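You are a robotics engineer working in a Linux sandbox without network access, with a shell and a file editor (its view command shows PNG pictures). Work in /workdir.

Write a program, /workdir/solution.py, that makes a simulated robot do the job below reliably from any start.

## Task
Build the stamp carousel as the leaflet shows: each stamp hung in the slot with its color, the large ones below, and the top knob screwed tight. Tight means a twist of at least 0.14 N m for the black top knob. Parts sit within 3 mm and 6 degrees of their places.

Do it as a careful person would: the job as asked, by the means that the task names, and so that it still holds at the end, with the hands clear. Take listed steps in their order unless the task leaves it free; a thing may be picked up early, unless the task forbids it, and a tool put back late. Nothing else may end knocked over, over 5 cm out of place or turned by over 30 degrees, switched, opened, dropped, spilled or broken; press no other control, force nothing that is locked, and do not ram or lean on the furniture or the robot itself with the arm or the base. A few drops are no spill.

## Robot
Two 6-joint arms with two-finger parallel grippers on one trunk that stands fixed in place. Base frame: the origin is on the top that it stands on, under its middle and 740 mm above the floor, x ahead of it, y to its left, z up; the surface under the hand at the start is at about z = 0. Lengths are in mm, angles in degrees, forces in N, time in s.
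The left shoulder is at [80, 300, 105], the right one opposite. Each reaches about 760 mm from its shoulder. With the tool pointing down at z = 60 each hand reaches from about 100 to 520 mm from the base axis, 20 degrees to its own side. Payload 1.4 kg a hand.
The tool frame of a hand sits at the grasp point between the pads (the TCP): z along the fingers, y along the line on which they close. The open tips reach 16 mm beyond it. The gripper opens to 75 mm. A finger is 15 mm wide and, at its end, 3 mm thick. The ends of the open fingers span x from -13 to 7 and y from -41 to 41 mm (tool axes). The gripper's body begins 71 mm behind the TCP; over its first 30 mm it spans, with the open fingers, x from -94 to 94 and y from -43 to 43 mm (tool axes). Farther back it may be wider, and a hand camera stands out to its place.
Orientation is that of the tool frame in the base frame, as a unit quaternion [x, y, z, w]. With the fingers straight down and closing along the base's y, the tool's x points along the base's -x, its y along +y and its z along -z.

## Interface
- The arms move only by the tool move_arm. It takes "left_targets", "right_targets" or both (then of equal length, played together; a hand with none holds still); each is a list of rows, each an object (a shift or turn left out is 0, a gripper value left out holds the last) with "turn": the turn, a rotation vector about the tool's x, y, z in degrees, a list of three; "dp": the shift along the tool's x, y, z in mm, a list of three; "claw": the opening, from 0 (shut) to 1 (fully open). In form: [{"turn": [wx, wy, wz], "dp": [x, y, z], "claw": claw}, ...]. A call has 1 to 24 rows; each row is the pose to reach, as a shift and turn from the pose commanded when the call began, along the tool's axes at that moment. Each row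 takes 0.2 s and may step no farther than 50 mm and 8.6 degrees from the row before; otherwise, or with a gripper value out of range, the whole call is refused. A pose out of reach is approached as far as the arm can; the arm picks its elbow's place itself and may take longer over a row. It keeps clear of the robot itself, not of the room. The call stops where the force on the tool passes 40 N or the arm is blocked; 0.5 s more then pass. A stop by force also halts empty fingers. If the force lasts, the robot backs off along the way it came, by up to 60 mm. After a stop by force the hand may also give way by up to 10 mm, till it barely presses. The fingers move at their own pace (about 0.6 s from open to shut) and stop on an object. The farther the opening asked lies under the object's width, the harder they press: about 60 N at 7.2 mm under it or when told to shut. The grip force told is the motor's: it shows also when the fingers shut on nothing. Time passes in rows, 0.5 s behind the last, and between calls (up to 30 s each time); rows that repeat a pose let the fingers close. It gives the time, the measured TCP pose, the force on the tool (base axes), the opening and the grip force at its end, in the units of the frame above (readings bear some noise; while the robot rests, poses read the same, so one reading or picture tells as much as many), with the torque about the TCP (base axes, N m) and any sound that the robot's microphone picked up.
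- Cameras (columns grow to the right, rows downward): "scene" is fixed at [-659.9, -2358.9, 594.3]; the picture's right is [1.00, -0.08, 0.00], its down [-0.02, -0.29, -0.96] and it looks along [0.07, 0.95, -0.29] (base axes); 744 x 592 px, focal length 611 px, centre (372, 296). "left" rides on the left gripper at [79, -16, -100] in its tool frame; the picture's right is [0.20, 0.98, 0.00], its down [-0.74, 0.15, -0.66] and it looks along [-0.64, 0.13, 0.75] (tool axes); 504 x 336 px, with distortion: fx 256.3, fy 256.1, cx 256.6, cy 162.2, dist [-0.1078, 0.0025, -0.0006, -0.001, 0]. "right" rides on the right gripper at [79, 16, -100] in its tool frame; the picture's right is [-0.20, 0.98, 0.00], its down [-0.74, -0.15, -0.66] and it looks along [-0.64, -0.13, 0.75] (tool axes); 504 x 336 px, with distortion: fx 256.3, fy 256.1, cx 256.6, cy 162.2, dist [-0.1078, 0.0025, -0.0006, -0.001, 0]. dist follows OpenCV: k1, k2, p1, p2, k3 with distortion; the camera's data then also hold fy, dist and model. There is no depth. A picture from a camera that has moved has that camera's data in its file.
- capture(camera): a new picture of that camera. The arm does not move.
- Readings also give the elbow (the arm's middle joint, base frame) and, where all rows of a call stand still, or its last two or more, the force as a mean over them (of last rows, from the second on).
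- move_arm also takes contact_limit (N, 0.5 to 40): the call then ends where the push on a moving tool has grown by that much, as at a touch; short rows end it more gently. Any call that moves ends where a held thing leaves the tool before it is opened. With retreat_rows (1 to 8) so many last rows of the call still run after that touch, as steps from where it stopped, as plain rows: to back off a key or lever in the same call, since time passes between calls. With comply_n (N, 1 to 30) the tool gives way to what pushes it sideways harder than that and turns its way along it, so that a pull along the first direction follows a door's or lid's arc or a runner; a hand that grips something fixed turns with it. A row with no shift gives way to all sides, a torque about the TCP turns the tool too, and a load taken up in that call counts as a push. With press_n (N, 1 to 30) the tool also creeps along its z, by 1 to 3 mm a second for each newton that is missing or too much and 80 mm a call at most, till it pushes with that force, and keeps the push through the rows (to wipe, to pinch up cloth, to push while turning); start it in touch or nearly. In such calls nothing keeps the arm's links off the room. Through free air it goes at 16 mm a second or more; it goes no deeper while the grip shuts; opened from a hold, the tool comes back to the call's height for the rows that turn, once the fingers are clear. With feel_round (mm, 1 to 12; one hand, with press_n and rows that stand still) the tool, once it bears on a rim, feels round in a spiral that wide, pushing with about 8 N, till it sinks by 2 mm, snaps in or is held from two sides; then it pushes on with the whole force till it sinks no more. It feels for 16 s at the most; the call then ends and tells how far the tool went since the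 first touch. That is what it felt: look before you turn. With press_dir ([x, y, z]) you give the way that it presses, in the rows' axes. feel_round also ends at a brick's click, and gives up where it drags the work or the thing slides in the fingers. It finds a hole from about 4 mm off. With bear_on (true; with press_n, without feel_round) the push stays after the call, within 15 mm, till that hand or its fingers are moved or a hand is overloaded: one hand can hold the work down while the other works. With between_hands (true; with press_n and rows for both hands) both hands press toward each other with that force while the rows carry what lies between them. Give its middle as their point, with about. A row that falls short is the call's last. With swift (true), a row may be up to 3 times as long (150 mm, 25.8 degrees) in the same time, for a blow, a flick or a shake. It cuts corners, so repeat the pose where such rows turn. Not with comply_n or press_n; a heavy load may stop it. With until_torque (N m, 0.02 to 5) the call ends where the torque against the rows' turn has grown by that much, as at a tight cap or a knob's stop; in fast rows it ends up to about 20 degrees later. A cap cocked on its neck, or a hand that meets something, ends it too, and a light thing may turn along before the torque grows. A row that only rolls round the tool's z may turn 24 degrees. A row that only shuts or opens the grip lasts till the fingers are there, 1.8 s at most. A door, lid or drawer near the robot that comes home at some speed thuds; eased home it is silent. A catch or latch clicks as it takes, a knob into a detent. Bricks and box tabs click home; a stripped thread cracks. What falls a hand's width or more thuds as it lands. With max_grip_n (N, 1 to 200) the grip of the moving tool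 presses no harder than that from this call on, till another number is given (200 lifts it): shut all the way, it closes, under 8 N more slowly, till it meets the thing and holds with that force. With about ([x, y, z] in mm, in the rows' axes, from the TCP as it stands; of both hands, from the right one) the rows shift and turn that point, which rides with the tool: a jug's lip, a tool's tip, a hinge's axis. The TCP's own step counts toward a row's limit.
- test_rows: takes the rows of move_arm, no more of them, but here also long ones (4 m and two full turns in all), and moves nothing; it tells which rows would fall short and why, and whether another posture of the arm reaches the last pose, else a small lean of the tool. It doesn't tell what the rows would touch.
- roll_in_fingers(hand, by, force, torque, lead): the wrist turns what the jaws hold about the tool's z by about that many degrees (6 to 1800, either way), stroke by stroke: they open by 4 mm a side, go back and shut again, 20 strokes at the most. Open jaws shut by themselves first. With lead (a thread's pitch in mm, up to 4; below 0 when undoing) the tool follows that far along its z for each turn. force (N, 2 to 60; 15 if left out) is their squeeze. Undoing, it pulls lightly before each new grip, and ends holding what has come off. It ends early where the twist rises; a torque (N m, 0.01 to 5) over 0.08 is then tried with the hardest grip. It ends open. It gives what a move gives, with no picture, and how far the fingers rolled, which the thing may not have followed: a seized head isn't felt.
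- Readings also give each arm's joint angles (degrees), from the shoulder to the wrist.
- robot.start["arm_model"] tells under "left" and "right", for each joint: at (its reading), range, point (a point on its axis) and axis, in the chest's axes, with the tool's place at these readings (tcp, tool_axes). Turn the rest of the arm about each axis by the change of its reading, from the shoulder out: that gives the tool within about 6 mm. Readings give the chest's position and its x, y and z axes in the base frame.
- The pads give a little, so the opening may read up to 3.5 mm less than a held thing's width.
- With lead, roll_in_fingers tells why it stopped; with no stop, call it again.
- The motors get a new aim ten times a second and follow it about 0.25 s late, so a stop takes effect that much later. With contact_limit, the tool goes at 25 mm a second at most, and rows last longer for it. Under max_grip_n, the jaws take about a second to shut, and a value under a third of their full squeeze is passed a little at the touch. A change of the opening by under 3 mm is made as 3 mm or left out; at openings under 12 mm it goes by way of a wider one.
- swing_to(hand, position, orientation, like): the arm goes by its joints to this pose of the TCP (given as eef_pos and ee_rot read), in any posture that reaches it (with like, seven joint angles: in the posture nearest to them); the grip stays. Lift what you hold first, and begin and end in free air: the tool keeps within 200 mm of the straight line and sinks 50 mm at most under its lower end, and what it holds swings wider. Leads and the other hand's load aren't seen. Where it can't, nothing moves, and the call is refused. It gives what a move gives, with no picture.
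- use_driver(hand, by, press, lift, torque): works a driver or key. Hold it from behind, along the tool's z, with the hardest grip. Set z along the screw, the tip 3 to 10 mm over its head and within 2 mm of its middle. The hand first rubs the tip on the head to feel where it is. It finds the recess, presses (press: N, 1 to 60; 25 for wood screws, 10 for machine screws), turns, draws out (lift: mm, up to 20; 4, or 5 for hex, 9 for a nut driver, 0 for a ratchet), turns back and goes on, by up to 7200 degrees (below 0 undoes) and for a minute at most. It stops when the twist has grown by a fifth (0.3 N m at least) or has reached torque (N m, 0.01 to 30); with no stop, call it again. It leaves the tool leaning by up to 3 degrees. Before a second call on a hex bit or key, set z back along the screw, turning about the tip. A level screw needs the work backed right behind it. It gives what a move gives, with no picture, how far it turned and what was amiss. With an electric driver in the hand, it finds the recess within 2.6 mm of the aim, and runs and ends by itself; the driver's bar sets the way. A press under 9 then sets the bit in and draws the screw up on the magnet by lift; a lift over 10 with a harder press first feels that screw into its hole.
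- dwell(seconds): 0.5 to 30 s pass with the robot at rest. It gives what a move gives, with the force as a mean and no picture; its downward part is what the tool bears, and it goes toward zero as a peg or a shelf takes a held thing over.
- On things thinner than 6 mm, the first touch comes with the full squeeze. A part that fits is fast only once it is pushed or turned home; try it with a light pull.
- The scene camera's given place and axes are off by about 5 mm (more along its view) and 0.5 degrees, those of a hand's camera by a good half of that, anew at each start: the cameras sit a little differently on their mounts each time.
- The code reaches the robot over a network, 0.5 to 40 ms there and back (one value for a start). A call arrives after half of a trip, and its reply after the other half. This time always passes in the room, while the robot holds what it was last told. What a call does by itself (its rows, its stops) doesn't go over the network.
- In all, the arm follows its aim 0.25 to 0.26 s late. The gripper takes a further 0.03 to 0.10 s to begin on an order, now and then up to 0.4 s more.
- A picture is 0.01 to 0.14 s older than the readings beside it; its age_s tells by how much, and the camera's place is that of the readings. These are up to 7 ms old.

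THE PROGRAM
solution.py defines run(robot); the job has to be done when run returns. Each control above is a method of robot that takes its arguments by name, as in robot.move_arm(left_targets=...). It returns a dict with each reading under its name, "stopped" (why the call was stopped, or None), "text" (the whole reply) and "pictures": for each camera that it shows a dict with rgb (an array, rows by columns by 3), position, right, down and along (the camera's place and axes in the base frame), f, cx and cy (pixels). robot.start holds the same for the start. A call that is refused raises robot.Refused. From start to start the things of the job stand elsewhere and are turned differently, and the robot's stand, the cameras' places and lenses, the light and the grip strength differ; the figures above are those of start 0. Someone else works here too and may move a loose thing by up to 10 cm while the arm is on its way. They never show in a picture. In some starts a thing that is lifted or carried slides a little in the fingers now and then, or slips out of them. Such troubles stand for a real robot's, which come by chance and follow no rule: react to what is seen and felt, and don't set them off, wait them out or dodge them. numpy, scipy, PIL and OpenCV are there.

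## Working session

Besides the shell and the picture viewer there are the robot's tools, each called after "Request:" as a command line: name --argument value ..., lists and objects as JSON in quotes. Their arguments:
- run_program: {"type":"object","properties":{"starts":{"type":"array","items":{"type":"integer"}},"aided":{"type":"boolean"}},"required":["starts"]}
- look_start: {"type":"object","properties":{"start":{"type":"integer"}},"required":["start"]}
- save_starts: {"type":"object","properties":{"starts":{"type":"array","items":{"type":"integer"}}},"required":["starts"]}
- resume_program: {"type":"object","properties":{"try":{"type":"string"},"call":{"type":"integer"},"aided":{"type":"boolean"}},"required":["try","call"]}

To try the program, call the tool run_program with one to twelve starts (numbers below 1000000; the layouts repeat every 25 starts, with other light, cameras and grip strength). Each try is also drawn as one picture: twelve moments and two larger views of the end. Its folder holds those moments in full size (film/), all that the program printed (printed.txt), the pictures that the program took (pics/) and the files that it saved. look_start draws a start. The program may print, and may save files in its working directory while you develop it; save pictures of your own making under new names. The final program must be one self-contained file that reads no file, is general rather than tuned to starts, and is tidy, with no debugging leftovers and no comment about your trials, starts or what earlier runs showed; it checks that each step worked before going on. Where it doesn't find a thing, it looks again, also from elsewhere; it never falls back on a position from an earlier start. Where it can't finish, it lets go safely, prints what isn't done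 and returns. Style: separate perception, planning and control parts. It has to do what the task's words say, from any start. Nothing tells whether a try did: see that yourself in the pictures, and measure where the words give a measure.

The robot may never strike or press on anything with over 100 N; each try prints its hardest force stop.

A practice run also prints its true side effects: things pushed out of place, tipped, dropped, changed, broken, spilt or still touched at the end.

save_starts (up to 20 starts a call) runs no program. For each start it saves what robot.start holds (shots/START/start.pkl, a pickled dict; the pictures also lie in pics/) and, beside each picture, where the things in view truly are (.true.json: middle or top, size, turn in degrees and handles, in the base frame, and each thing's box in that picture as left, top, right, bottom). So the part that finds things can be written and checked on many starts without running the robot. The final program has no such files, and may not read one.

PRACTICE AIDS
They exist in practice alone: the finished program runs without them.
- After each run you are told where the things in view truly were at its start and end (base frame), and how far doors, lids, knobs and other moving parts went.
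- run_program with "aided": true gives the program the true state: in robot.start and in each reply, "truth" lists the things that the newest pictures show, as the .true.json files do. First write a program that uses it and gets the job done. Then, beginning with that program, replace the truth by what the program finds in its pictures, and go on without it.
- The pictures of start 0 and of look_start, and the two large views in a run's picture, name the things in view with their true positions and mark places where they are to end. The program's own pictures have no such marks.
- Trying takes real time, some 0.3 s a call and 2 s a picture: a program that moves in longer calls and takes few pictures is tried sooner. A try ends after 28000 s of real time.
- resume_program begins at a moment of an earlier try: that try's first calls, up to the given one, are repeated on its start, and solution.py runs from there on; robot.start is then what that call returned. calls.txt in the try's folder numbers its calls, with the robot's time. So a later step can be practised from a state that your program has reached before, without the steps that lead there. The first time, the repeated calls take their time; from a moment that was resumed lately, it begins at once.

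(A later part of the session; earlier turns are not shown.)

Request:
run_program --starts '[217,218,219,220,221,223]' --aided true

```text
start 217: the program ran to its end; ended at 2417 s after 1204 calls; force stops 0; side effects: none; picture: runs/042_start217/film.png
truly, at the start (base frame, mm): long wooden sleeve middle [456.0, -45.0, 33.0], turned 65.0 degrees; large stamp wheel middle [384.0, 153.0, 15.0], turned -90.0 degrees; large red stamp middle [156.0, 363.0, 32.0], turned 96.0 degrees; large blue stamp middle [242.0, 276.0, 32.0], turned 24.0 degrees; large yellow stamp middle [455.0, 356.0, 32.0], turned -108.0 degrees; large purple stamp middle [189.0, 204.0, 32.0], turned 103.0 degrees; large green stamp middle [420.0, 32.0, 32.0], turned -174.0 degrees; large pink stamp middle [137.0, 9.0, 32.0], turned -162.0 degrees; large teal stamp middle [362.0, -203.0, 32.0], turned -150.0 degrees; large orange stamp middle [120.0, -62.0, 32.0], turned 81.0 degrees; short wooden sleeve middle [492.0, 4.0, 23.0], turned 19.0 degrees; small stamp wheel middle [424.0, -313.0, 15.0], turned 180.0 degrees; small black stamp middle [226.0, -366.0, 29.0], turned -178.0 degrees; small orange stamp middle [428.0, -146.0, 29.0], turned -29.0 degrees; small green stamp middle [154.0, -247.0, 29.0], turned -16.0 degrees; small red stamp middle [396.0, -422.0, 29.0], turned 154.0 degrees
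truly, at the end (base frame, mm): long wooden sleeve middle [336.0, -56.0, 51.0], turned 45.0 degrees; large stamp wheel middle [335.0, -57.0, 98.0], turned 176.0 degrees; large red stamp middle [266.0, -51.0, 75.0], turned -96.0 degrees; large blue stamp middle [282.0, -103.0, 75.0], turned -49.0 degrees; large yellow stamp middle [331.0, -126.0, 75.0], turned -4.0 degrees; large purple stamp middle [381.0, -110.0, 75.0], turned 41.0 degrees; large green stamp middle [404.0, -62.0, 75.0], turned 85.0 degrees; large pink stamp middle [386.0, -11.0, 75.0], turned 130.0 degrees; large teal stamp middle [340.0, 12.0, 75.0], turned 175.0 degrees; large orange stamp middle [289.0, -5.0, 75.0], turned -139.0 degrees; short wooden sleeve middle [336.0, -57.0, 136.0], turned 6.0 degrees; small stamp wheel middle [335.0, -57.0, 173.0], turned 142.0 degrees; small black stamp middle [294.0, -27.0, 153.0], turned -127.0 degrees; small orange stamp middle [287.0, -77.0, 153.0], turned -68.0 degrees; small green stamp middle [328.0, -108.0, 153.0], turned -6.0 degrees; small red stamp middle [376.0, -90.0, 153.0], turned 52.0 degrees
Trying again: row 1 (row 1: the arm would meet the robot's body; short by 4.0 mm and 0.0 degrees).
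Trying again: row 1 (row 1: the arm would meet the robot's body; short by 4.0 mm and 0.0 degrees).
Trying again: row 1 (row 1: the arm would meet the robot's body; short by 4.0 mm and 0.0 degrees).
The carousel is built and its knob is tight.
VERDICT ?brass collar ?black top knob -1/-0.8/te6 1/-1.2/bl0 -1/-0.8/gr4 0/-0.9/bl4 0/0.2/bl1 -2/-0.7/re0 2/-0.5/gr2 0/0.6/re3 -1/-1.3/pi5 0/0.2/pu3 0/0.0/or1 0/-0.6/or7 0/-0.9/ye2 2/-0.5/ye5
calls 1204 pics 262 clock 2417 real 1345 cpu 107

start 218: the program ran to its end; ended at 1772 s after 902 calls; force stops 0; side effects: none; picture: runs/042_start218/film.png
truly, at the start (base frame, mm): long wooden sleeve middle [494.0, -18.0, 33.0], turned 83.0 degrees; large stamp wheel middle [446.0, 266.0, 15.0], turned -65.0 degrees; large red stamp middle [226.0, 216.0, 32.0], turned -119.0 degrees; large blue stamp middle [281.0, 469.0, 32.0], turned 15.0 degrees; large yellow stamp middle [139.0, 10.0, 32.0], turned 31.0 degrees; large purple stamp middle [447.0, 118.0, 32.0], turned -7.0 degrees; large green stamp middle [197.0, 380.0, 32.0], turned -59.0 degrees; large pink stamp middle [220.0, 128.0, 32.0], turned -105.0 degrees; large teal stamp middle [147.0, 156.0, 32.0], turned -119.0 degrees; large orange stamp middle [269.0, 373.0, 32.0], turned -60.0 degrees; short wooden sleeve middle [394.0, -92.0, 23.0], turned -11.0 degrees; small stamp wheel middle [420.0, -254.0, 15.0], turned -86.0 degrees; small black stamp middle [460.0, 31.0, 29.0], turned -150.0 degrees; small orange stamp middle [175.0, -227.0, 29.0], turned -6.0 degrees; small green stamp middle [156.0, -277.0, 29.0], turned -104.0 degrees; small red stamp middle [197.0, 45.0, 29.0], turned 30.0 degrees
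truly, at the end (base frame, mm): long wooden sleeve middle [335.0, 41.0, 51.0], turned 121.0 degrees; large stamp wheel middle [334.0, 41.0, 98.0], turned 155.0 degrees; large red stamp middle [272.0, 69.0, 75.0], turned -115.0 degrees; large blue stamp middle [269.0, 17.0, 75.0], turned -71.0 degrees; large yellow stamp middle [305.0, -22.0, 75.0], turned -24.0 degrees; large purple stamp middle [358.0, -25.0, 75.0], turned 19.0 degrees; large green stamp middle [397.0, 11.0, 75.0], turned 66.0 degrees; large pink stamp middle [400.0, 63.0, 75.0], turned 112.0 degrees; large orange stamp middle [310.0, 105.0, 75.0], turned -160.0 degrees; short wooden sleeve middle [335.0, 41.0, 136.0], turned 52.0 degrees; small stamp wheel middle [335.0, 41.0, 173.0], turned 133.0 degrees; small black stamp middle [301.0, 79.0, 153.0], turned -138.0 degrees; small orange stamp middle [286.0, 29.0, 153.0], turned -78.0 degrees; small green stamp middle [321.0, -8.0, 153.0], turned -18.0 degrees; small red stamp middle [371.0, 3.0, 153.0], turned 43.0 degrees; small blue stamp middle [386.0, 51.0, 153.0], turned 101.0 degrees
The carousel is built and its knob is tight.
VERDICT ?brass collar ?black top knob 2/-0.4/pi5 0/-1.6/or7 -2/-0.0/bl4 1/-0.2/gr4 -1/0.2/pu3 0/0.2/te6 0/0.3/re3 ?small yellow stamp -1/-1.0/gr2 -1/-1.0/bl0 0/-2.0/re0 -1/-0.7/bl1 1/-0.6/ye2 -1/-1.6/or1
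calls 902 pics 182 clock 1772 real 1001 cpu 80

start 219: the program ran to its end; ended at 1974 s after 966 calls; force stops 0; side effects: none; picture: runs/042_start219/film.png
truly, at the start (base frame, mm): long wooden sleeve middle [458.0, 78.0, 33.0], turned 61.0 degrees; large stamp wheel middle [447.0, 285.0, 15.0], turned 174.0 degrees; large red stamp middle [442.0, 149.0, 32.0], turned 136.0 degrees; large blue stamp middle [348.0, 107.0, 32.0], turned 122.0 degrees; large yellow stamp middle [266.0, -157.0, 32.0], turned -5.0 degrees; large purple stamp middle [294.0, 123.0, 32.0], turned -82.0 degrees; large green stamp middle [280.0, 276.0, 32.0], turned 40.0 degrees; large teal stamp middle [391.0, 48.0, 32.0], turned -133.0 degrees; large orange stamp middle [207.0, 280.0, 32.0], turned 174.0 degrees; short wooden sleeve middle [132.0, -46.0, 23.0], turned -117.0 degrees; small stamp wheel middle [412.0, -345.0, 15.0], turned -71.0 degrees; small black stamp middle [226.0, -316.0, 29.0], turned 120.0 degrees; small green stamp middle [75.0, 81.0, 29.0], turned -120.0 degrees; small red stamp middle [453.0, -79.0, 29.0], turned 97.0 degrees; small blue stamp middle [461.0, -31.0, 29.0], turned -51.0 degrees; small yellow stamp middle [379.0, -223.0, 29.0], turned 156.0 degrees
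truly, at the end (base frame, mm): large stamp wheel middle [335.0, -59.0, 98.0], turned -169.0 degrees; large red stamp middle [266.0, -71.0, 75.0], turned -75.0 degrees; large blue stamp middle [295.0, -116.0, 75.0], turned -34.0 degrees; large yellow stamp middle [348.0, -127.0, 75.0], turned 10.0 degrees; large purple stamp middle [392.0, -98.0, 75.0], turned 55.0 degrees; large green stamp middle [403.0, -47.0, 75.0], turned 100.0 degrees; large teal stamp middle [322.0, 9.0, 75.0], turned -169.0 degrees; large orange stamp middle [277.0, -19.0, 75.0], turned -124.0 degrees; short wooden sleeve middle [335.0, -59.0, 136.0], turned -111.0 degrees; small stamp wheel middle [335.0, -58.0, 173.0], turned 160.0 degrees; small black stamp middle [285.0, -41.0, 153.0], turned -107.0 degrees; small orange stamp middle [295.0, -91.0, 153.0], turned -48.0 degrees; small green stamp middle [343.0, -109.0, 153.0], turned 10.0 degrees; small red stamp middle [383.0, -75.0, 153.0], turned 71.0 degrees; small blue stamp middle [375.0, -26.0, 153.0], turned 131.0 degrees; small yellow stamp middle [325.0, -8.0, 153.0], turned -167.0 degrees
The carousel is built and its knob is tight.
VERDICT !brass collar [-116.  168. -188.] ?black top knob 0/-0.4/bl1 1/-0.8/bl4 0/-0.8/te6 3/0.8/bl0 -1/-0.9/gr4 4/0.0/re0 2/-0.1/or1 3/-1.0/ye5 1/-0.7/pi5 1/-1.1/re3 0/0.5/or7 0/-0.4/gr2 -1/-0.9/pu3 -1/-0.8/ye2
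calls 966 pics 201 clock 1974 real 1109 cpu 92

start 220: the program ran to its end; ended at 3168 s after 1577 calls; force stops 0; side effects: none; picture: runs/042_start220/film.png
truly, at the start (base frame, mm): long wooden sleeve middle [493.0, -46.0, 33.0], turned -76.0 degrees; large stamp wheel middle [421.0, 227.0, 15.0], turned -14.0 degrees; large red stamp middle [146.0, 296.0, 32.0], turned -74.0 degrees; large blue stamp middle [362.0, 399.0, 32.0], turned -59.0 degrees; large yellow stamp middle [272.0, 303.0, 32.0], turned -138.0 degrees; large purple stamp middle [230.0, 139.0, 32.0], turned -84.0 degrees; large pink stamp middle [376.0, 479.0, 32.0], turned -13.0 degrees; large teal stamp middle [185.0, 227.0, 32.0], turned 72.0 degrees; large orange stamp middle [177.0, 418.0, 32.0], turned 142.0 degrees; short wooden sleeve middle [440.0, -5.0, 23.0], turned 113.0 degrees; small stamp wheel middle [445.0, -218.0, 15.0], turned -76.0 degrees; small black stamp middle [199.0, -245.0, 29.0], turned 6.0 degrees; small orange stamp middle [157.0, 133.0, 29.0], turned 136.0 degrees; small green stamp middle [474.0, 86.0, 29.0], turned 127.0 degrees; small red stamp middle [224.0, 12.0, 29.0], turned 7.0 degrees; small blue stamp middle [186.0, -205.0, 29.0], turned 154.0 degrees
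truly, at the end (base frame, mm): large stamp wheel middle [335.0, 41.0, 98.0], turned 56.0 degrees; large blue stamp middle [322.0, 109.0, 75.0], turned -170.0 degrees; large yellow stamp middle [277.0, 81.0, 75.0], turned -124.0 degrees; large purple stamp middle [267.0, 28.0, 75.0], turned -81.0 degrees; large green stamp middle [296.0, -16.0, 75.0], turned -34.0 degrees; large pink stamp middle [348.0, -27.0, 75.0], turned 10.0 degrees; large teal stamp middle [392.0, 2.0, 75.0], turned 56.0 degrees; large orange stamp middle [405.0, 54.0, 75.0], turned 100.0 degrees; small stamp wheel middle [335.0, 41.0, 173.0], turned -10.0 degrees; small black stamp middle [385.0, 32.0, 153.0], turned 79.0 degrees; small orange stamp middle [368.0, 80.0, 153.0], turned 140.0 degrees; small green stamp middle [318.0, 90.0, 153.0], turned -159.0 degrees; small red stamp middle [284.0, 51.0, 153.0], turned -99.0 degrees; small blue stamp middle [302.0, 1.0, 153.0], turned -41.0 degrees; small yellow stamp middle [353.0, -7.0, 153.0], turned 20.0 degrees; brass collar middle [335.0, 41.0, 192.0], turned 18.0 degrees
Trying again: the knob is not where it was.
Trying again: the knob did not go on the post.
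Trying again: the knob did not go on the post.
Trying again: the knob did not go on the post.
The carousel is built and its knob is tight.
VERDICT ?brass collar ?black top knob 1/-0.1/gr2 -1/-1.2/bl0 -1/-0.8/bl1 -2/-0.8/pu3 0/-0.9/gr4 -1/1.2/or7 0/-0.9/te6 !small blue stamp 163/234.8/bl5 ?small yellow stamp 0/-0.9/re0 0/0.5/ye2 1/-0.0/re3 -1/-0.8/pi5 0/-0.9/or1
calls 1577 pics 350 clock 3168 real 1791 cpu 98

start 221: the program ran to its end; ended at 1629 s after 817 calls; force stops 0; side effects: none; picture: runs/042_start221/film.png
truly, at the start (base frame, mm): long wooden sleeve middle [162.0, 76.0, 33.0], turned -43.0 degrees; large stamp wheel middle [450.0, 75.0, 15.0], turned -70.0 degrees; large red stamp middle [484.0, -98.0, 32.0], turned -23.0 degrees; large purple stamp middle [178.0, -5.0, 32.0], turned 88.0 degrees; large green stamp middle [304.0, 100.0, 32.0], turned -96.0 degrees; large pink stamp middle [400.0, 247.0, 32.0], turned -27.0 degrees; large teal stamp middle [349.0, -260.0, 32.0], turned 98.0 degrees; short wooden sleeve middle [238.0, -295.0, 23.0], turned -119.0 degrees; small stamp wheel middle [515.0, -464.0, 15.0], turned -94.0 degrees; small black stamp middle [205.0, -365.0, 29.0], turned -102.0 degrees; small orange stamp middle [311.0, -362.0, 29.0], turned -6.0 degrees; small red stamp middle [477.0, -166.0, 29.0], turned 10.0 degrees; small blue stamp middle [254.0, 47.0, 29.0], turned 7.0 degrees; small yellow stamp middle [299.0, -506.0, 29.0], turned -126.0 degrees; black top knob middle [255.0, -347.0, 15.0], turned 61.0 degrees; carousel foot middle [335.0, -160.0, 104.0], turned -90.0 degrees
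truly, at the end (base frame, mm): long wooden sleeve middle [332.0, -160.0, 51.0], turned -80.0 degrees; large stamp wheel middle [332.0, -159.0, 98.0], turned -162.0 degrees; large red stamp middle [267.0, -181.0, 75.0], turned -74.0 degrees; large blue stamp middle [300.0, -220.0, 75.0], turned -28.0 degrees; large yellow stamp middle [354.0, -225.0, 75.0], turned 20.0 degrees; large purple stamp middle [395.0, -190.0, 75.0], turned 64.0 degrees; large green stamp middle [399.0, -137.0, 75.0], turned 111.0 degrees; large pink stamp middle [364.0, -95.0, 75.0], turned 154.0 degrees; large teal stamp middle [310.0, -93.0, 75.0], turned -159.0 degrees; large orange stamp middle [271.0, -127.0, 75.0], turned -117.0 degrees; short wooden sleeve middle [333.0, -159.0, 136.0], turned -95.0 degrees; small stamp wheel middle [332.0, -160.0, 173.0], turned 33.0 degrees; small black stamp middle [376.0, -133.0, 153.0], turned 122.0 degrees; small orange stamp middle [330.0, -109.0, 153.0], turned -177.0 degrees; small green stamp middle [287.0, -137.0, 153.0], turned -116.0 degrees; small red stamp middle [289.0, -189.0, 153.0], turned -57.0 degrees
Trying again: the large orange stamp faces another way.
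The carousel is built and its knob is tight.
VERDICT !brass collar [ -85.  290. -188.] !black top knob [ -77.  -188.  -196.5] -2/-1.4/re0 -2/0.1/bl4 1/-1.5/gr2 3/0.5/gr4 1/1.6/pi5 0/-0.1/re3 0/-1.1/or7 -1/-1.1/bl1 -1/-0.4/bl0 1/0.2/pu3 3/-0.4/te6 -1/-1.0/ye5 2/-0.4/ye2 0/-1.0/or1
calls 817 pics 185 clock 1629 real 946 cpu 79

start 223: the program ran to its end; ended at 2485 s after 1236 calls; force stops 0; side effects: none; picture: runs/042_start223/film.png
truly, at the start (base frame, mm): long wooden sleeve middle [325.0, -161.0, 33.0], turned -18.0 degrees; large stamp wheel middle [457.0, 261.0, 15.0], turned -84.0 degrees; large red stamp middle [110.0, 184.0, 32.0], turned -85.0 degrees; large blue stamp middle [356.0, 117.0, 32.0], turned 155.0 degrees; large yellow stamp middle [450.0, -81.0, 32.0], turned -155.0 degrees; large purple stamp middle [414.0, 422.0, 32.0], turned 74.0 degrees; large pink stamp middle [196.0, 376.0, 32.0], turned 35.0 degrees; large teal stamp middle [142.0, 43.0, 32.0], turned 125.0 degrees; large orange stamp middle [251.0, 344.0, 32.0], turned 94.0 degrees; small stamp wheel middle [447.0, -251.0, 15.0], turned -74.0 degrees; small black stamp middle [61.0, -68.0, 29.0], turned -130.0 degrees; small orange stamp middle [247.0, -140.0, 29.0], turned -107.0 degrees; small green stamp middle [327.0, -103.0, 29.0], turned 136.0 degrees; small red stamp middle [476.0, -2.0, 29.0], turned 100.0 degrees; small blue stamp middle [446.0, 55.0, 29.0], turned -3.0 degrees; small yellow stamp middle [219.0, -272.0, 29.0], turned -47.0 degrees
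truly, at the end (base frame, mm): long wooden sleeve middle [335.0, -9.0, 51.0], turned 37.0 degrees; large stamp wheel middle [335.0, -8.0, 98.0], turned -175.0 degrees; large red stamp middle [266.0, -14.0, 75.0], turned -85.0 degrees; large blue stamp middle [291.0, -61.0, 75.0], turned -39.0 degrees; large yellow stamp middle [341.0, -77.0, 75.0], turned 7.0 degrees; large purple stamp middle [388.0, -52.0, 75.0], turned 50.0 degrees; large green stamp middle [404.0, -2.0, 75.0], turned 94.0 degrees; large teal stamp middle [329.0, 61.0, 75.0], turned -176.0 degrees; large orange stamp middle [282.0, 37.0, 75.0], turned -129.0 degrees; small stamp wheel middle [335.0, -8.0, 173.0], turned 130.0 degrees; small black stamp middle [302.0, 32.0, 153.0], turned -140.0 degrees; small orange stamp middle [285.0, -17.0, 153.0], turned -81.0 degrees; small green stamp middle [317.0, -56.0, 153.0], turned -19.0 degrees; small red stamp middle [368.0, -47.0, 153.0], turned 40.0 degrees; small yellow stamp middle [353.0, 41.0, 153.0], turned 160.0 degrees; brass collar middle [336.0, -8.0, 192.0], turned 157.0 degrees
Trying again: row 2 (row 2: the arm would meet the robot's body; short by 10.0 mm and 0.0 degrees).
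Trying again: row 3 (row 3: the arm would meet the robot's body; short by 6.0 mm and 0.0 degrees).
Trying again: row 3 (row 3: the arm would meet the robot's body; short by 4.0 mm and 0.0 degrees).
Trying again: row 3 (row 3: the arm would meet the robot's body; short by 5.0 mm and 0.0 degrees).
Trying again: the knob is not where it was.
The carousel is built and its knob is tight.
VERDICT !brass collar [ 1. -2. 36.] ?black top knob -1/-0.7/gr4 1/-0.7/gr2 1/-1.1/bl1 0/0.2/ye5 1/-1.2/bl4 -1/-0.7/te6 2/-0.7/ye2 0/-1.1/pu3 0/-0.9/re3 1/-0.3/pi5 0/-0.1/bl0 1/-0.5/or7 0/-0.7/re0 -1/-1.2/or1
calls 1235 pics 267 clock 2485 real 1328 cpu 183
```

```bash
cd /workdir; ls; ls src; wc -l src/*; grep -n -i "knob" runs/042_start220/trace.txt | head -60
```

```text
dev
mk.sh
pics
runs
shots
solution.py
src
start0
a_geometry.py
b_arm.py
c_parts.py
d_view.py
e_map.py
f_find.py
f_scene.py
g_space.py
h_plan.py
k_control.py
l_skills.py
m_job.py
   115 src/a_geometry.py
   146 src/b_arm.py
   169 src/c_parts.py
   207 src/d_view.py
    87 src/e_map.py
   175 src/f_find.py
   320 src/f_scene.py
   195 src/g_space.py
   462 src/h_plan.py
   169 src/k_control.py
   387 src/l_skills.py
   199 src/m_job.py
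  2631 total
7:[97 p32 217s] SURVEY large wheel[412. 221.]-15/0.0 small wheel[ 430. -225.]-17/0.0 foot[323.  35.]2/0.0 knob[ 286. -138.]-0/0.0 small green stamp[463.  79.]126/1.9 long sleeve[480. -54.]-0/0.0 small black stamp[ 183. -249.]3/0.7 collar[410. -77.]0/0.0 large blue stamp[355. 395.]-61/3.3 large purple stamp[219. 136.]-86/0.8 large green stamp[203. 349.]81/0.2 large orange stamp[170. 416.]141/0.5 large teal stamp[176. 225.]72/0.2 small blue stamp[ 171. -208.]151/0.0 small yellow stamp[137. -56.]-101/0.6 large red stamp[138. 293.]-75/0.4 short sleeve[427. -12.]6/0.0 large yellow stamp[264. 299.]-137/0.3 small red stamp[211.   8.]10/0.8 large pink stamp[370. 475.]-13/6.4 small orange stamp[146. 131.]134/1.3 []
347:[643 p154 1294s] TAKE left knob cost 0.6 tilt 33 way 0 ang 0.0 [ 285.9 -137.4    0. ]
349:[650 p155 1309s]   refind knob (125, 0.66) False [0. 0.] 0 label 0.0 lean 0 None
350:[650 p155 1309s]   TROUBLE the knob is not where it was
351:[650 p155 1309s] SEARCH knob
353:[653 p156 1313s]   refind knob (np.float64(130.0), 0.66) False [0. 0.] 0 label 0.0 lean 0 None
355:[659 p157 1326s]   refind knob (np.float64(130.0), 0.66) True [68.3 49.6] 2 label 0.0 lean 0 None
356:[659 p157 1326s] TAKE right knob cost 1.8 tilt 40 way 0 ang 0.0 [354.2 -87.8   0. ]
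360:[667 p159 1341s] POST right knob cost 1.6 tilt 35 way 0 ang 0.0 [  0.   0. 196.]
404:[834 p200 1699s]   TROUBLE the knob did not go on the post
405:[834 p200 1699s] POST right knob cost 3.1 tilt 37 way 0 ang 0.0 [  0.   0. 196.]
449:[1000 p241 2028s]   TROUBLE the knob did not go on the post
450:[1000 p241 2028s] POST right knob cost 4.6 tilt 37 way 0 ang 0.0 [  0.   0. 196.]
494:[1166 p282 2365s]   TROUBLE the knob did not go on the post
495:[1166 p282 2365s] TABLE right knob cost 4.7 tilt 36 way 0 ang 0.0 [140.  25.   0.]
499:[1174 p284 2379s] TAKE left knob cost 0.6 tilt 33 way 0 ang 0.0 [139.8  26.3   0. ]
503:[1184 p286 2400s] POST left knob cost 0.2 tilt 33 way 0 ang 0.0 [  0.   0. 196.]
```

```bash
cd /workdir; cat src/l_skills.py
```

```text
# ======================================================================================
# Control: what the hands can do. Each skill checks its result and raises Trouble otherwise.
# ======================================================================================

class Hands:
    """Moving, looking, taking and leaving."""

    def __init__(self, robot):
        self.robot, self.scene = robot, Scene()
        self.arms = {hand: Arm(robot, hand, model) for hand, model in self.scene.map.models.items()}
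        self.planner, self.active = Planner(self.scene, self.arms), None

    def look(self, arm, reply=None):
        picture = (reply or self.robot.capture(camera=arm.hand))["pictures"][arm.hand]
        return View(picture, arm.model, arm.joints, arm.sense, arm.opening)

    def drive(self, arm, joints, end):
        if arm is not self.active:
            self.active = arm
            arm.synchronize()
        route = self.planner.route(arm, joints) if joint_room(joints) > 0.5 else None
        if route is None:
            raise Trouble("no clear way")
        arm.follow(route, end=end)

    def park(self, arm):
        if abs(arm.joints - parked(arm.hand)).max() > 6:
            self.drive(arm, parked(arm.hand), "roughly")

    def travel(self, arm, tool, end="rest"):
        """Brings the tool to a pose through free air, with the other arm out of the way."""
        self.park(next(other for other in self.arms.values() if other is not arm))
        self.planner.last = (arm.hand, tool)
        self.drive(arm, arm.model.joints(tool), end)

    def look_from(self, hand, tool):
        self.arms[hand].grip(SHUT)
        self.travel(self.arms[hand], tool, "roughly")
        return self.look(self.arms[hand])

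    def look_closely(self, point, facing=None):
        """A close picture of a point, each time from another side."""
        view = self.look_from(*self.planner.close_look(point, facing))
        self.planner.shun()
        return view

    def has_hold(self, arm, part):
        return abs(arm.opening - GRIPS[part.kind].width) < 3.5

    def close_on(self, arm, part, pose):
        """Grips the part that is at this pose."""
        grip = GRIPS[part.kind]
        arm.grip(0, grip.force)
        if not self.has_hold(arm, part):
            arm.grip(grip.narrow_opening)
            raise Trouble(f"the fingers missed the {part}")
        offset = inverse(arm.pose) @ pose
        part.place = Attached(arm, shifted(offset, apply(offset, [grip.height * UP])[0] * [0, -1, 0]))
        part.fitted, arm.friction.payload = False, grip.weight

    def look_at_held(self, arm, part, shape=None):
        """A picture in which the part's seat in the fingers has been measured anew."""
        view = self.look(arm)
        if not self.has_hold(arm, part):
            raise Trouble(f"the {part} left the fingers")
        self.scene.measure_held(view, part, shape)
        return view

    def release(self, arm, opening):
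        self.scene.settle(self.scene.held_by(arm))
        arm.friction.payload = 0.0
        arm.grip(opening)

    def notice_loss(self, arm):
        """Tells whether the arm has just lost what it held."""
        part = self.scene.held_by(arm)
        if part and not self.has_hold(arm, part):
            self.release(arm, GRIPS[part.kind].narrow_opening)
            return True
        return False

    @contextmanager
    def way_out(self, arm, *poses):
        """Leaves a narrow place through these poses if something goes wrong in it."""
        try:
            yield
        except Trouble:
            if self.notice_loss(arm):
                poses = [shifted(arm.pose, max(poses[-1][2, 3] - arm.pose[2, 3], 15) * UP)]
            arm.slide(*poses, end="roughly")
            raise

    def look_down_way(self, arm, tool, way):
        """Looks at the table under the tool's pose from as high on the way up as shows it."""
        slant, rise = WAYS[way][:2]
        poses = lifted(tool, slant, np.linspace(rise, min(rise, 27), 4))
        sights = apply(inverse(poses @ arm.model.mount), [tool[:3, 3] * [1, 1, 0]])[:, 0]
        arm.slide(poses[np.argmax(np.r_[-sights[:-1, 1] < 0.56 * sights[:-1, 2], True])], speed=20)
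        return self.look(arm)

    def confirm(self, view, part):
        """The pose of a resting part in this picture; if it is not there, it is sought in it."""
        self.scene.review(view, skip=part)
        pose = part.pose if view.model.hides(view.joints, part.centre) else self.scene.measure(view, part)
        if pose is None:
            part.lost = not self.scene.refind([view], part, 125, 0.66)
            raise Trouble(f"the {part} is not where it was")
        return pose

    def take(self, step):
        arm, part = self.arms[step.hand], step.part
        slant, rise = WAYS[step.way][:2]
        if arm.model.hides(arm.model.joints(lifted(step.pose @ step.grasp, slant, np.array([20, rise]))), part.centre).any():
            self.confirm(self.look_closely(part.centre), part)
        arm.grip(GRIPS[part.kind].opening)
        self.travel(arm, lifted(step.pose @ step.grasp, slant, rise), "roughly")
        pose = self.confirm(self.look_down_way(arm, step.pose @ step.grasp, step.way), part)
        if gap(pose, step.pose)[1] > 25:
            raise Trouble(f"the {part} faces another way")
        tool = pose @ step.grasp
        self.planner.last = (arm.hand, tool)
        part.taken.append((arm.hand, step.grasp))
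        with self.way_out(arm, lifted(tool, slant, rise)):
            arm.slide(lifted(tool, slant, min(rise, 20)), tool)
            if gap(arm.pose, tool)[0] > 2:
                arm.slide(tool)
            if gap(arm.pose, tool)[0] > 4.5:
                raise Trouble(f"the fingers did not get round the {part}")
            self.close_on(arm, part, pose)
            arm.slide(lifted(tool, slant, rise), speed=16, end="roughly")
        self.look_at_held(arm, part)

    def leave(self, step):
        arm, part = self.arms[step.hand], step.part
        slant, rise = WAYS[step.way][:2]
        self.travel(arm, lifted(step.pose @ step.grasp, slant, rise), "roughly")
        self.scene.review(self.look_at_held(arm, part))
        if self.scene.is_taken(step.pose[:3, 3], room=part.shape.radius + 4):
            raise Trouble("the place is not free")
        tool = min((step.pose @ turn @ inverse(part.place.offset) for turn in standing(0, 0, 0, [0, 180])),
                   key=lambda tool: gap(tool, arm.pose)[1])
        self.planner.last = (arm.hand, tool)
        with self.way_out(arm, lifted(tool, slant, rise)):
            arm.slide(lifted(tool, slant, rise), lifted(tool, slant, 8), speed=16, end="roughly")
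            arm.slide(shifted(tool, -2 * UP), speed=4, end="touch")
            if part.pose[2, 3] > step.pose[2, 3] + 3:
                raise Trouble(f"the {part} did not come down to the table")
            self.release(arm, GRIPS[part.kind].opening)
            self.confirm(self.look_down_way(arm, tool, step.way), part)
        arm.slide(lifted(tool, slant, rise), speed=20, end="roughly")


class Fitter(Hands):
    """Putting parts on the post, hanging stamps and screwing the knob."""

    def __init__(self, robot):
        super().__init__(robot)
        self.post_shifts = {hand: np.zeros(2) for hand in SIDES}

    def feel_for_post(self, arm, part, tool_at):
        """Taps the part on the post's tip, each time where the post is likeliest, until it slips on."""
        spots = self.scene.pose[:2, 3] + self.post_shifts[arm.hand] + table_grid((-9, 9.1), (-9, 9.1), 0.5)[..., :2]
        odds = (1 + np.sum((spots - spots.mean((0, 1))) ** 2, -1) / 5) ** -1.5
        for attempt in range(40):
            spot = spots[least(-cv2.GaussianBlur(odds, (0, 0), 2))]
            arm.slide(tool_at(spot, POST_TOP + 8), tool_at(spot, POST_TOP + 3), speed=5)
            tried = part.pose[:2, 3]
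            arm.slide(tool_at(spot, POST_TOP - 9), speed=2.5, end="push")
            caught = part.pose[2, 3] < POST_TOP - 1.2 and self.is_caught(arm, part)
            if caught and (part.kind != "knob" or self.takes_thread(arm, part)):
                self.post_shifts[arm.hand] = part.pose[:2, 3] - self.scene.pose[:2, 3]
                return
            odds *= 1 - 0.85 * np.exp(-(np.linalg.norm(spots - tried, axis=-1) / 1.6) ** 4)
            arm.slide(tool_at(spot, POST_TOP + 8), speed=5, end="touch")
            self.look_at_held(arm, part)
        raise Trouble(f"the {part} did not go on the post")

    def is_caught(self, arm, part):
        """Whether the post keeps the part from being moved sideways."""
        middle, reached = arm.pose, []
        for shift in (6, -6):
            arm.slide(middle @ standing(0, shift), speed=4, end="push")
            reached.append(part.pose[:3, 3])
        arm.slide(shifted(middle, np.mean(reached, 0) - (middle @ part.place.offset)[:3, 3]), speed=4, end="touch")
        return np.linalg.norm(reached[0] - reached[1]) < 6

    def takes_thread(self, arm, knob):
        """Gives the knob a first turn; tells whether the thread then holds it against a light pull."""
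        self.screw(arm, knob, knob.pose, -55, 5)
        start = arm.pose
        arm.slide(shifted(start, 7 * UP), speed=3, end="push")
        arm.relax()
        return arm.pose[2, 3] - start[2, 3] < 3.5

    def lower(self, arm, part, lowest):
        """Leads a part down the post. Drag bends the soft wrist forward, which would make the part
        jam, so the hand keeps a little behind the post, and more so after a jam."""
        behind = arm.pose[:3, :3] @ (TOOL_OFFSET + WRIST / 2 * UP) * [-0.01, -0.01, 0]
        goal, jams = shifted(arm.pose, behind), 0
        while jams < 3:
            height = part.pose[2, 3]
            drop = min(height - lowest + 1, 12 + POST_TOP - height, 45)
            goal[2, 3] = arm.pose[2, 3] - drop
            arm.slide(goal, speed=7, end="touch")
            miss = arm.pose[:3, 3] - goal[:3, 3]
            if miss[2] > 7:
                jams += 1
                goal = shifted(goal, behind * (-3 if jams == 2 else 1) + (miss[2] + 4) * UP)
                arm.slide(goal, speed=5, end="touch")
            elif height - drop < lowest:
                return
            else:
                goal = shifted(goal, miss / 2)

    def thread(self, step):
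        arm, part, yaw, lowest = self.arms[step.hand], step.part, yaw_of(step.pose), step.pose[2, 3]

        def tool_at(spot, height):
            return standing(*spot, height, yaw) @ inverse(part.place.offset)

        self.travel(arm, tool_at(self.scene.pose[:2, 3], POST_HOVER))
        self.look_at_held(arm, part)
        above = arm.pose
        with self.way_out(arm, above):
            self.feel_for_post(arm, part, tool_at)
            if part.kind == "knob":
                above = shifted(arm.pose, 25 * UP)
            else:
                self.lower(arm, part, lowest)
                self.look_at_held(arm, part)
                if part.pose[2, 3] > min(lowest + 15, POST_TOP - 8):
                    raise Trouble(f"the {part} sticks on the post")
            self.release(arm, GRIPS[part.kind].opening)
            if part.kind not in WHEELS:
                part.fitted = self.scene.measure_threaded(self.look(arm), part)
        arm.slide(above, speed=20, end="roughly")

    def inspect(self, part):
        """Looks whether a part that was let go on the post sits at its place."""
        for attempt in range(3):
            view = self.look_closely(part.centre)
            part.fitted = (self.scene.measure_wheel if part.kind in WHEELS else self.scene.measure_threaded)(view, part)
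            if part.fitted:
                return
        part.lost = True
        raise Trouble(f"the {part} is not on the post")

    def slot_tool(self, stamp, out, up):
        """The tool's pose at which the held stamp is that far out of its slot and above its seat."""
        return self.scene.seat_of(stamp, out, up) @ inverse(stamp.place.offset)

    def look_at_slot(self, arm, stamp, out, up):
        """The twist from its seat to the stamp that is held about there, as a new picture shows them."""
        wheel = self.scene.wheel_for(stamp)
        view = self.look_at_held(arm, stamp, hung_shape(wheel.kind, out, up))
        if not self.scene.measure_wheel(view, wheel) and out > 0:
            raise Trouble("the wheel is not to be seen")
        return self.scene.miss_of(stamp)

    def hang(self, step):
        arm = self.arms[step.hand]
        self.travel(arm, self.slot_tool(step.part, *SLOT_HOVER), "roughly")
        self.insert(arm, step.part)

    def insert(self, arm, stamp):
        """Lines a held stamp up at the mouth of its slot, where all of it can be seen, and hangs it."""
        play = neck_play(self.scene.wheel_for(stamp).kind)
        with self.way_out(arm, self.slot_tool(stamp, *SLOT_HOVER)):
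            for attempt in range(4):
                arm.slide(self.slot_tool(stamp, SLOT_MOUTH, play))
                miss = self.look_at_slot(arm, stamp, SLOT_MOUTH, play)
                if abs(miss[0]) > 25 or abs(miss[5]) > 30:
                    raise Trouble(f"the slot of the {stamp} is elsewhere")
                if abs(miss[0]) < 4 and abs(miss[5]) < 8:
                    break
        with self.way_out(arm, self.slot_tool(stamp, SLOT_MOUTH, play), self.slot_tool(stamp, *SLOT_HOVER)):
            arm.slide(*(self.slot_tool(stamp, *where) for where in ((SLOT_MOUTH - 8, play), (5, play), SLOT_END)),
                      speed=5, end="touch")
        self.seat(arm, stamp)

    def seat(self, arm, stamp):
        """Sets down a stamp that is held over the end of its slot, and looks how it hangs."""
        play = neck_play(self.scene.wheel_for(stamp).kind)
        with self.way_out(arm, *(self.slot_tool(stamp, *where) for where in ((5, play), (SLOT_MOUTH, play), SLOT_HOVER))):
            miss = self.look_at_slot(arm, stamp, *SLOT_END)
            if abs(miss[0]) > 5 or abs(miss[1]) > 9:
                raise Trouble(f"the {stamp} is not in its slot")
            arm.slide(self.slot_tool(stamp, SLOT_END[0], 3), self.slot_tool(stamp, SLOT_END[0], 0), speed=3, end="touch")
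        self.release(arm, GRIPS[stamp.kind].narrow_opening)
        arm.slide(shifted(arm.pose, 28 * UP), end="roughly")
        try:
            view = self.look_from(*self.planner.side_look(stamp))
        except Trouble:
            view = self.look(arm)
        self.check_hung(view, stamp)

    def check_hung(self, view, stamp):
        """Tells whether the picture shows a stamp in its slot, and notes if it hangs well there."""
        seen = self.scene.measure_wheel(view, self.scene.wheel_for(stamp)) and self.scene.measure_hung(view, stamp)
        miss = self.scene.miss_of(stamp)
        stamp.fitted = seen and max(-miss[1] / 1.9, abs(miss[5]) / 3.6) < 1 + 0.15 * stamp.reseated
        return seen

    def turn(self, step):
        """Takes hold of a hanging stamp, leads the wheel round by it, and hangs it anew."""
        arm, stamp, wheel = self.arms[step.hand], step.part, self.scene.wheel_for(step.part)

        def grasp():
            return frame(self.scene.seat_of(stamp)[:3, :3], stamp.pose[:3, 3]) @ step.grasp

        arm.grip(GRIPS[stamp.kind].narrow_opening)
        self.travel(arm, shifted(grasp(), 28 * UP))
        if not self.check_hung(self.look(arm), stamp):
            stamp.lost = not any(self.check_hung(self.look_closely(stamp.centre), stamp) for attempt in range(2))
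            raise Trouble(f"the {stamp} was not to be seen in its slot")
        if stamp.fitted and not step.angle:
            return
        stamp.reseated += not step.angle
        with self.way_out(arm, shifted(grasp(), 28 * UP)):
            arm.slide(shifted(grasp(), 20 * UP), grasp())
            self.close_on(arm, stamp, stamp.pose)
        post, angles = self.scene.pose, np.linspace(0, step.angle, int(abs(step.angle) / 5) + 1)
        turns = post @ standing(0, 0, 0, angles) @ inverse(post)
        arc = turns @ self.slot_tool(stamp, *SLOT_LEAD) if step.angle else ()
        try:
            arm.slide(*arc, turns[-1] @ self.slot_tool(stamp, *SLOT_END), speed=12, end="touch")
        finally:
            turned_by = heading(stamp.centre - post[:3, 3]) - self.planner.slot_heading(stamp)
            wheel.place.offset = standing(0, 0, 0, turned_by) @ wheel.place.offset
            free = self.planner.has_passage(arm.hand, wheel, self.planner.slot_heading(stamp))
            (self.insert if free else self.seat)(arm, stamp)

    def screw(self, arm, knob, pose, angle, pace):
        """Turns the knob held at this pose, pace degrees a row; tells the angle made and if it resisted."""
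        start, before = inverse(knob.place.offset), yaw_of(knob.pose)
        angles = np.linspace(0, angle, int(abs(angle) / pace) + 2)[1:]
        poses = standing(*pose[:2, 3], pose[2, 3] - 1 + PITCH * angles / 360, before + angles) @ start
        try:
            arm.push_through(arm.joints_along(poses), until_torque=0.17)
            resisted = False
        except Stopped:
            resisted = True
        return wrap(yaw_of(knob.pose) - before), resisted

    def twist_harder(self, arm, knob, idle):
        """Leans on the knob in small steps; tells the torque beyond that of turning it freely."""
        start, torque = knob.pose, 0.0
        for angle in np.arange(1.5, 16, 1.5):
            arm.push_through(arm.joints_along((start @ standing(0, 0, 0, -angle) @ inverse(knob.place.offset))[None]))
            torque = max(torque, arm.torque - idle)
            if torque > 0.25:
                break
        return torque

    def tighten(self, knob):
        """Screws the knob down stroke by stroke until it resists with more than the torque asked for."""
        step, grip = self.planner.stroke(knob), GRIPS["knob"]
        if step.cost == np.inf:
            raise Trouble("no hand can turn the knob")
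        arm, idle = self.arms[step.hand], []
        arm.grip(grip.narrow_opening)
        self.travel(arm, shifted(standing(*knob.pose[:3, 3]) @ step.grasp, 28 * UP), "roughly")
        arm.slide(standing(*knob.pose[:3, 3]) @ step.grasp)
        while not knob.tight and len(idle) < 70:
            with self.way_out(arm, shifted(arm.pose, 28 * UP)):
                if not self.scene.measure_threaded(self.look(arm), knob):
                    knob.fitted = False
                    raise Trouble("the knob is not to be seen")
                pose = standing(*knob.pose[:3, 3])
                arm.slide(pose @ step.grasp)
                self.close_on(arm, knob, pose)
                try:
                    pace = 7 if pose[2, 3] > SEATS["knob"] + 3 else 3
                    angle, resisted = self.screw(arm, knob, pose, step.angle, pace)
                    if resisted and self.has_hold(arm, knob):
                        torque = self.twist_harder(arm, knob, np.median(idle or [0.14]))
                        knob.tight = torque > 0.19 and pose[2, 3] < SEATS["knob"] + 3
                    idle.append(arm.torque if not resisted else np.median(idle or [0.14]))
                    arm.relax()
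                finally:
                    self.release(arm, grip.narrow_opening)
                    knob.fitted = True
            if not knob.tight:
                arm.slide(*pose @ standing(0, 0, 0, np.linspace(angle, 0, 12)) @ step.grasp, speed=38)
        arm.slide(shifted(arm.pose, 28 * UP), end="roughly")
```

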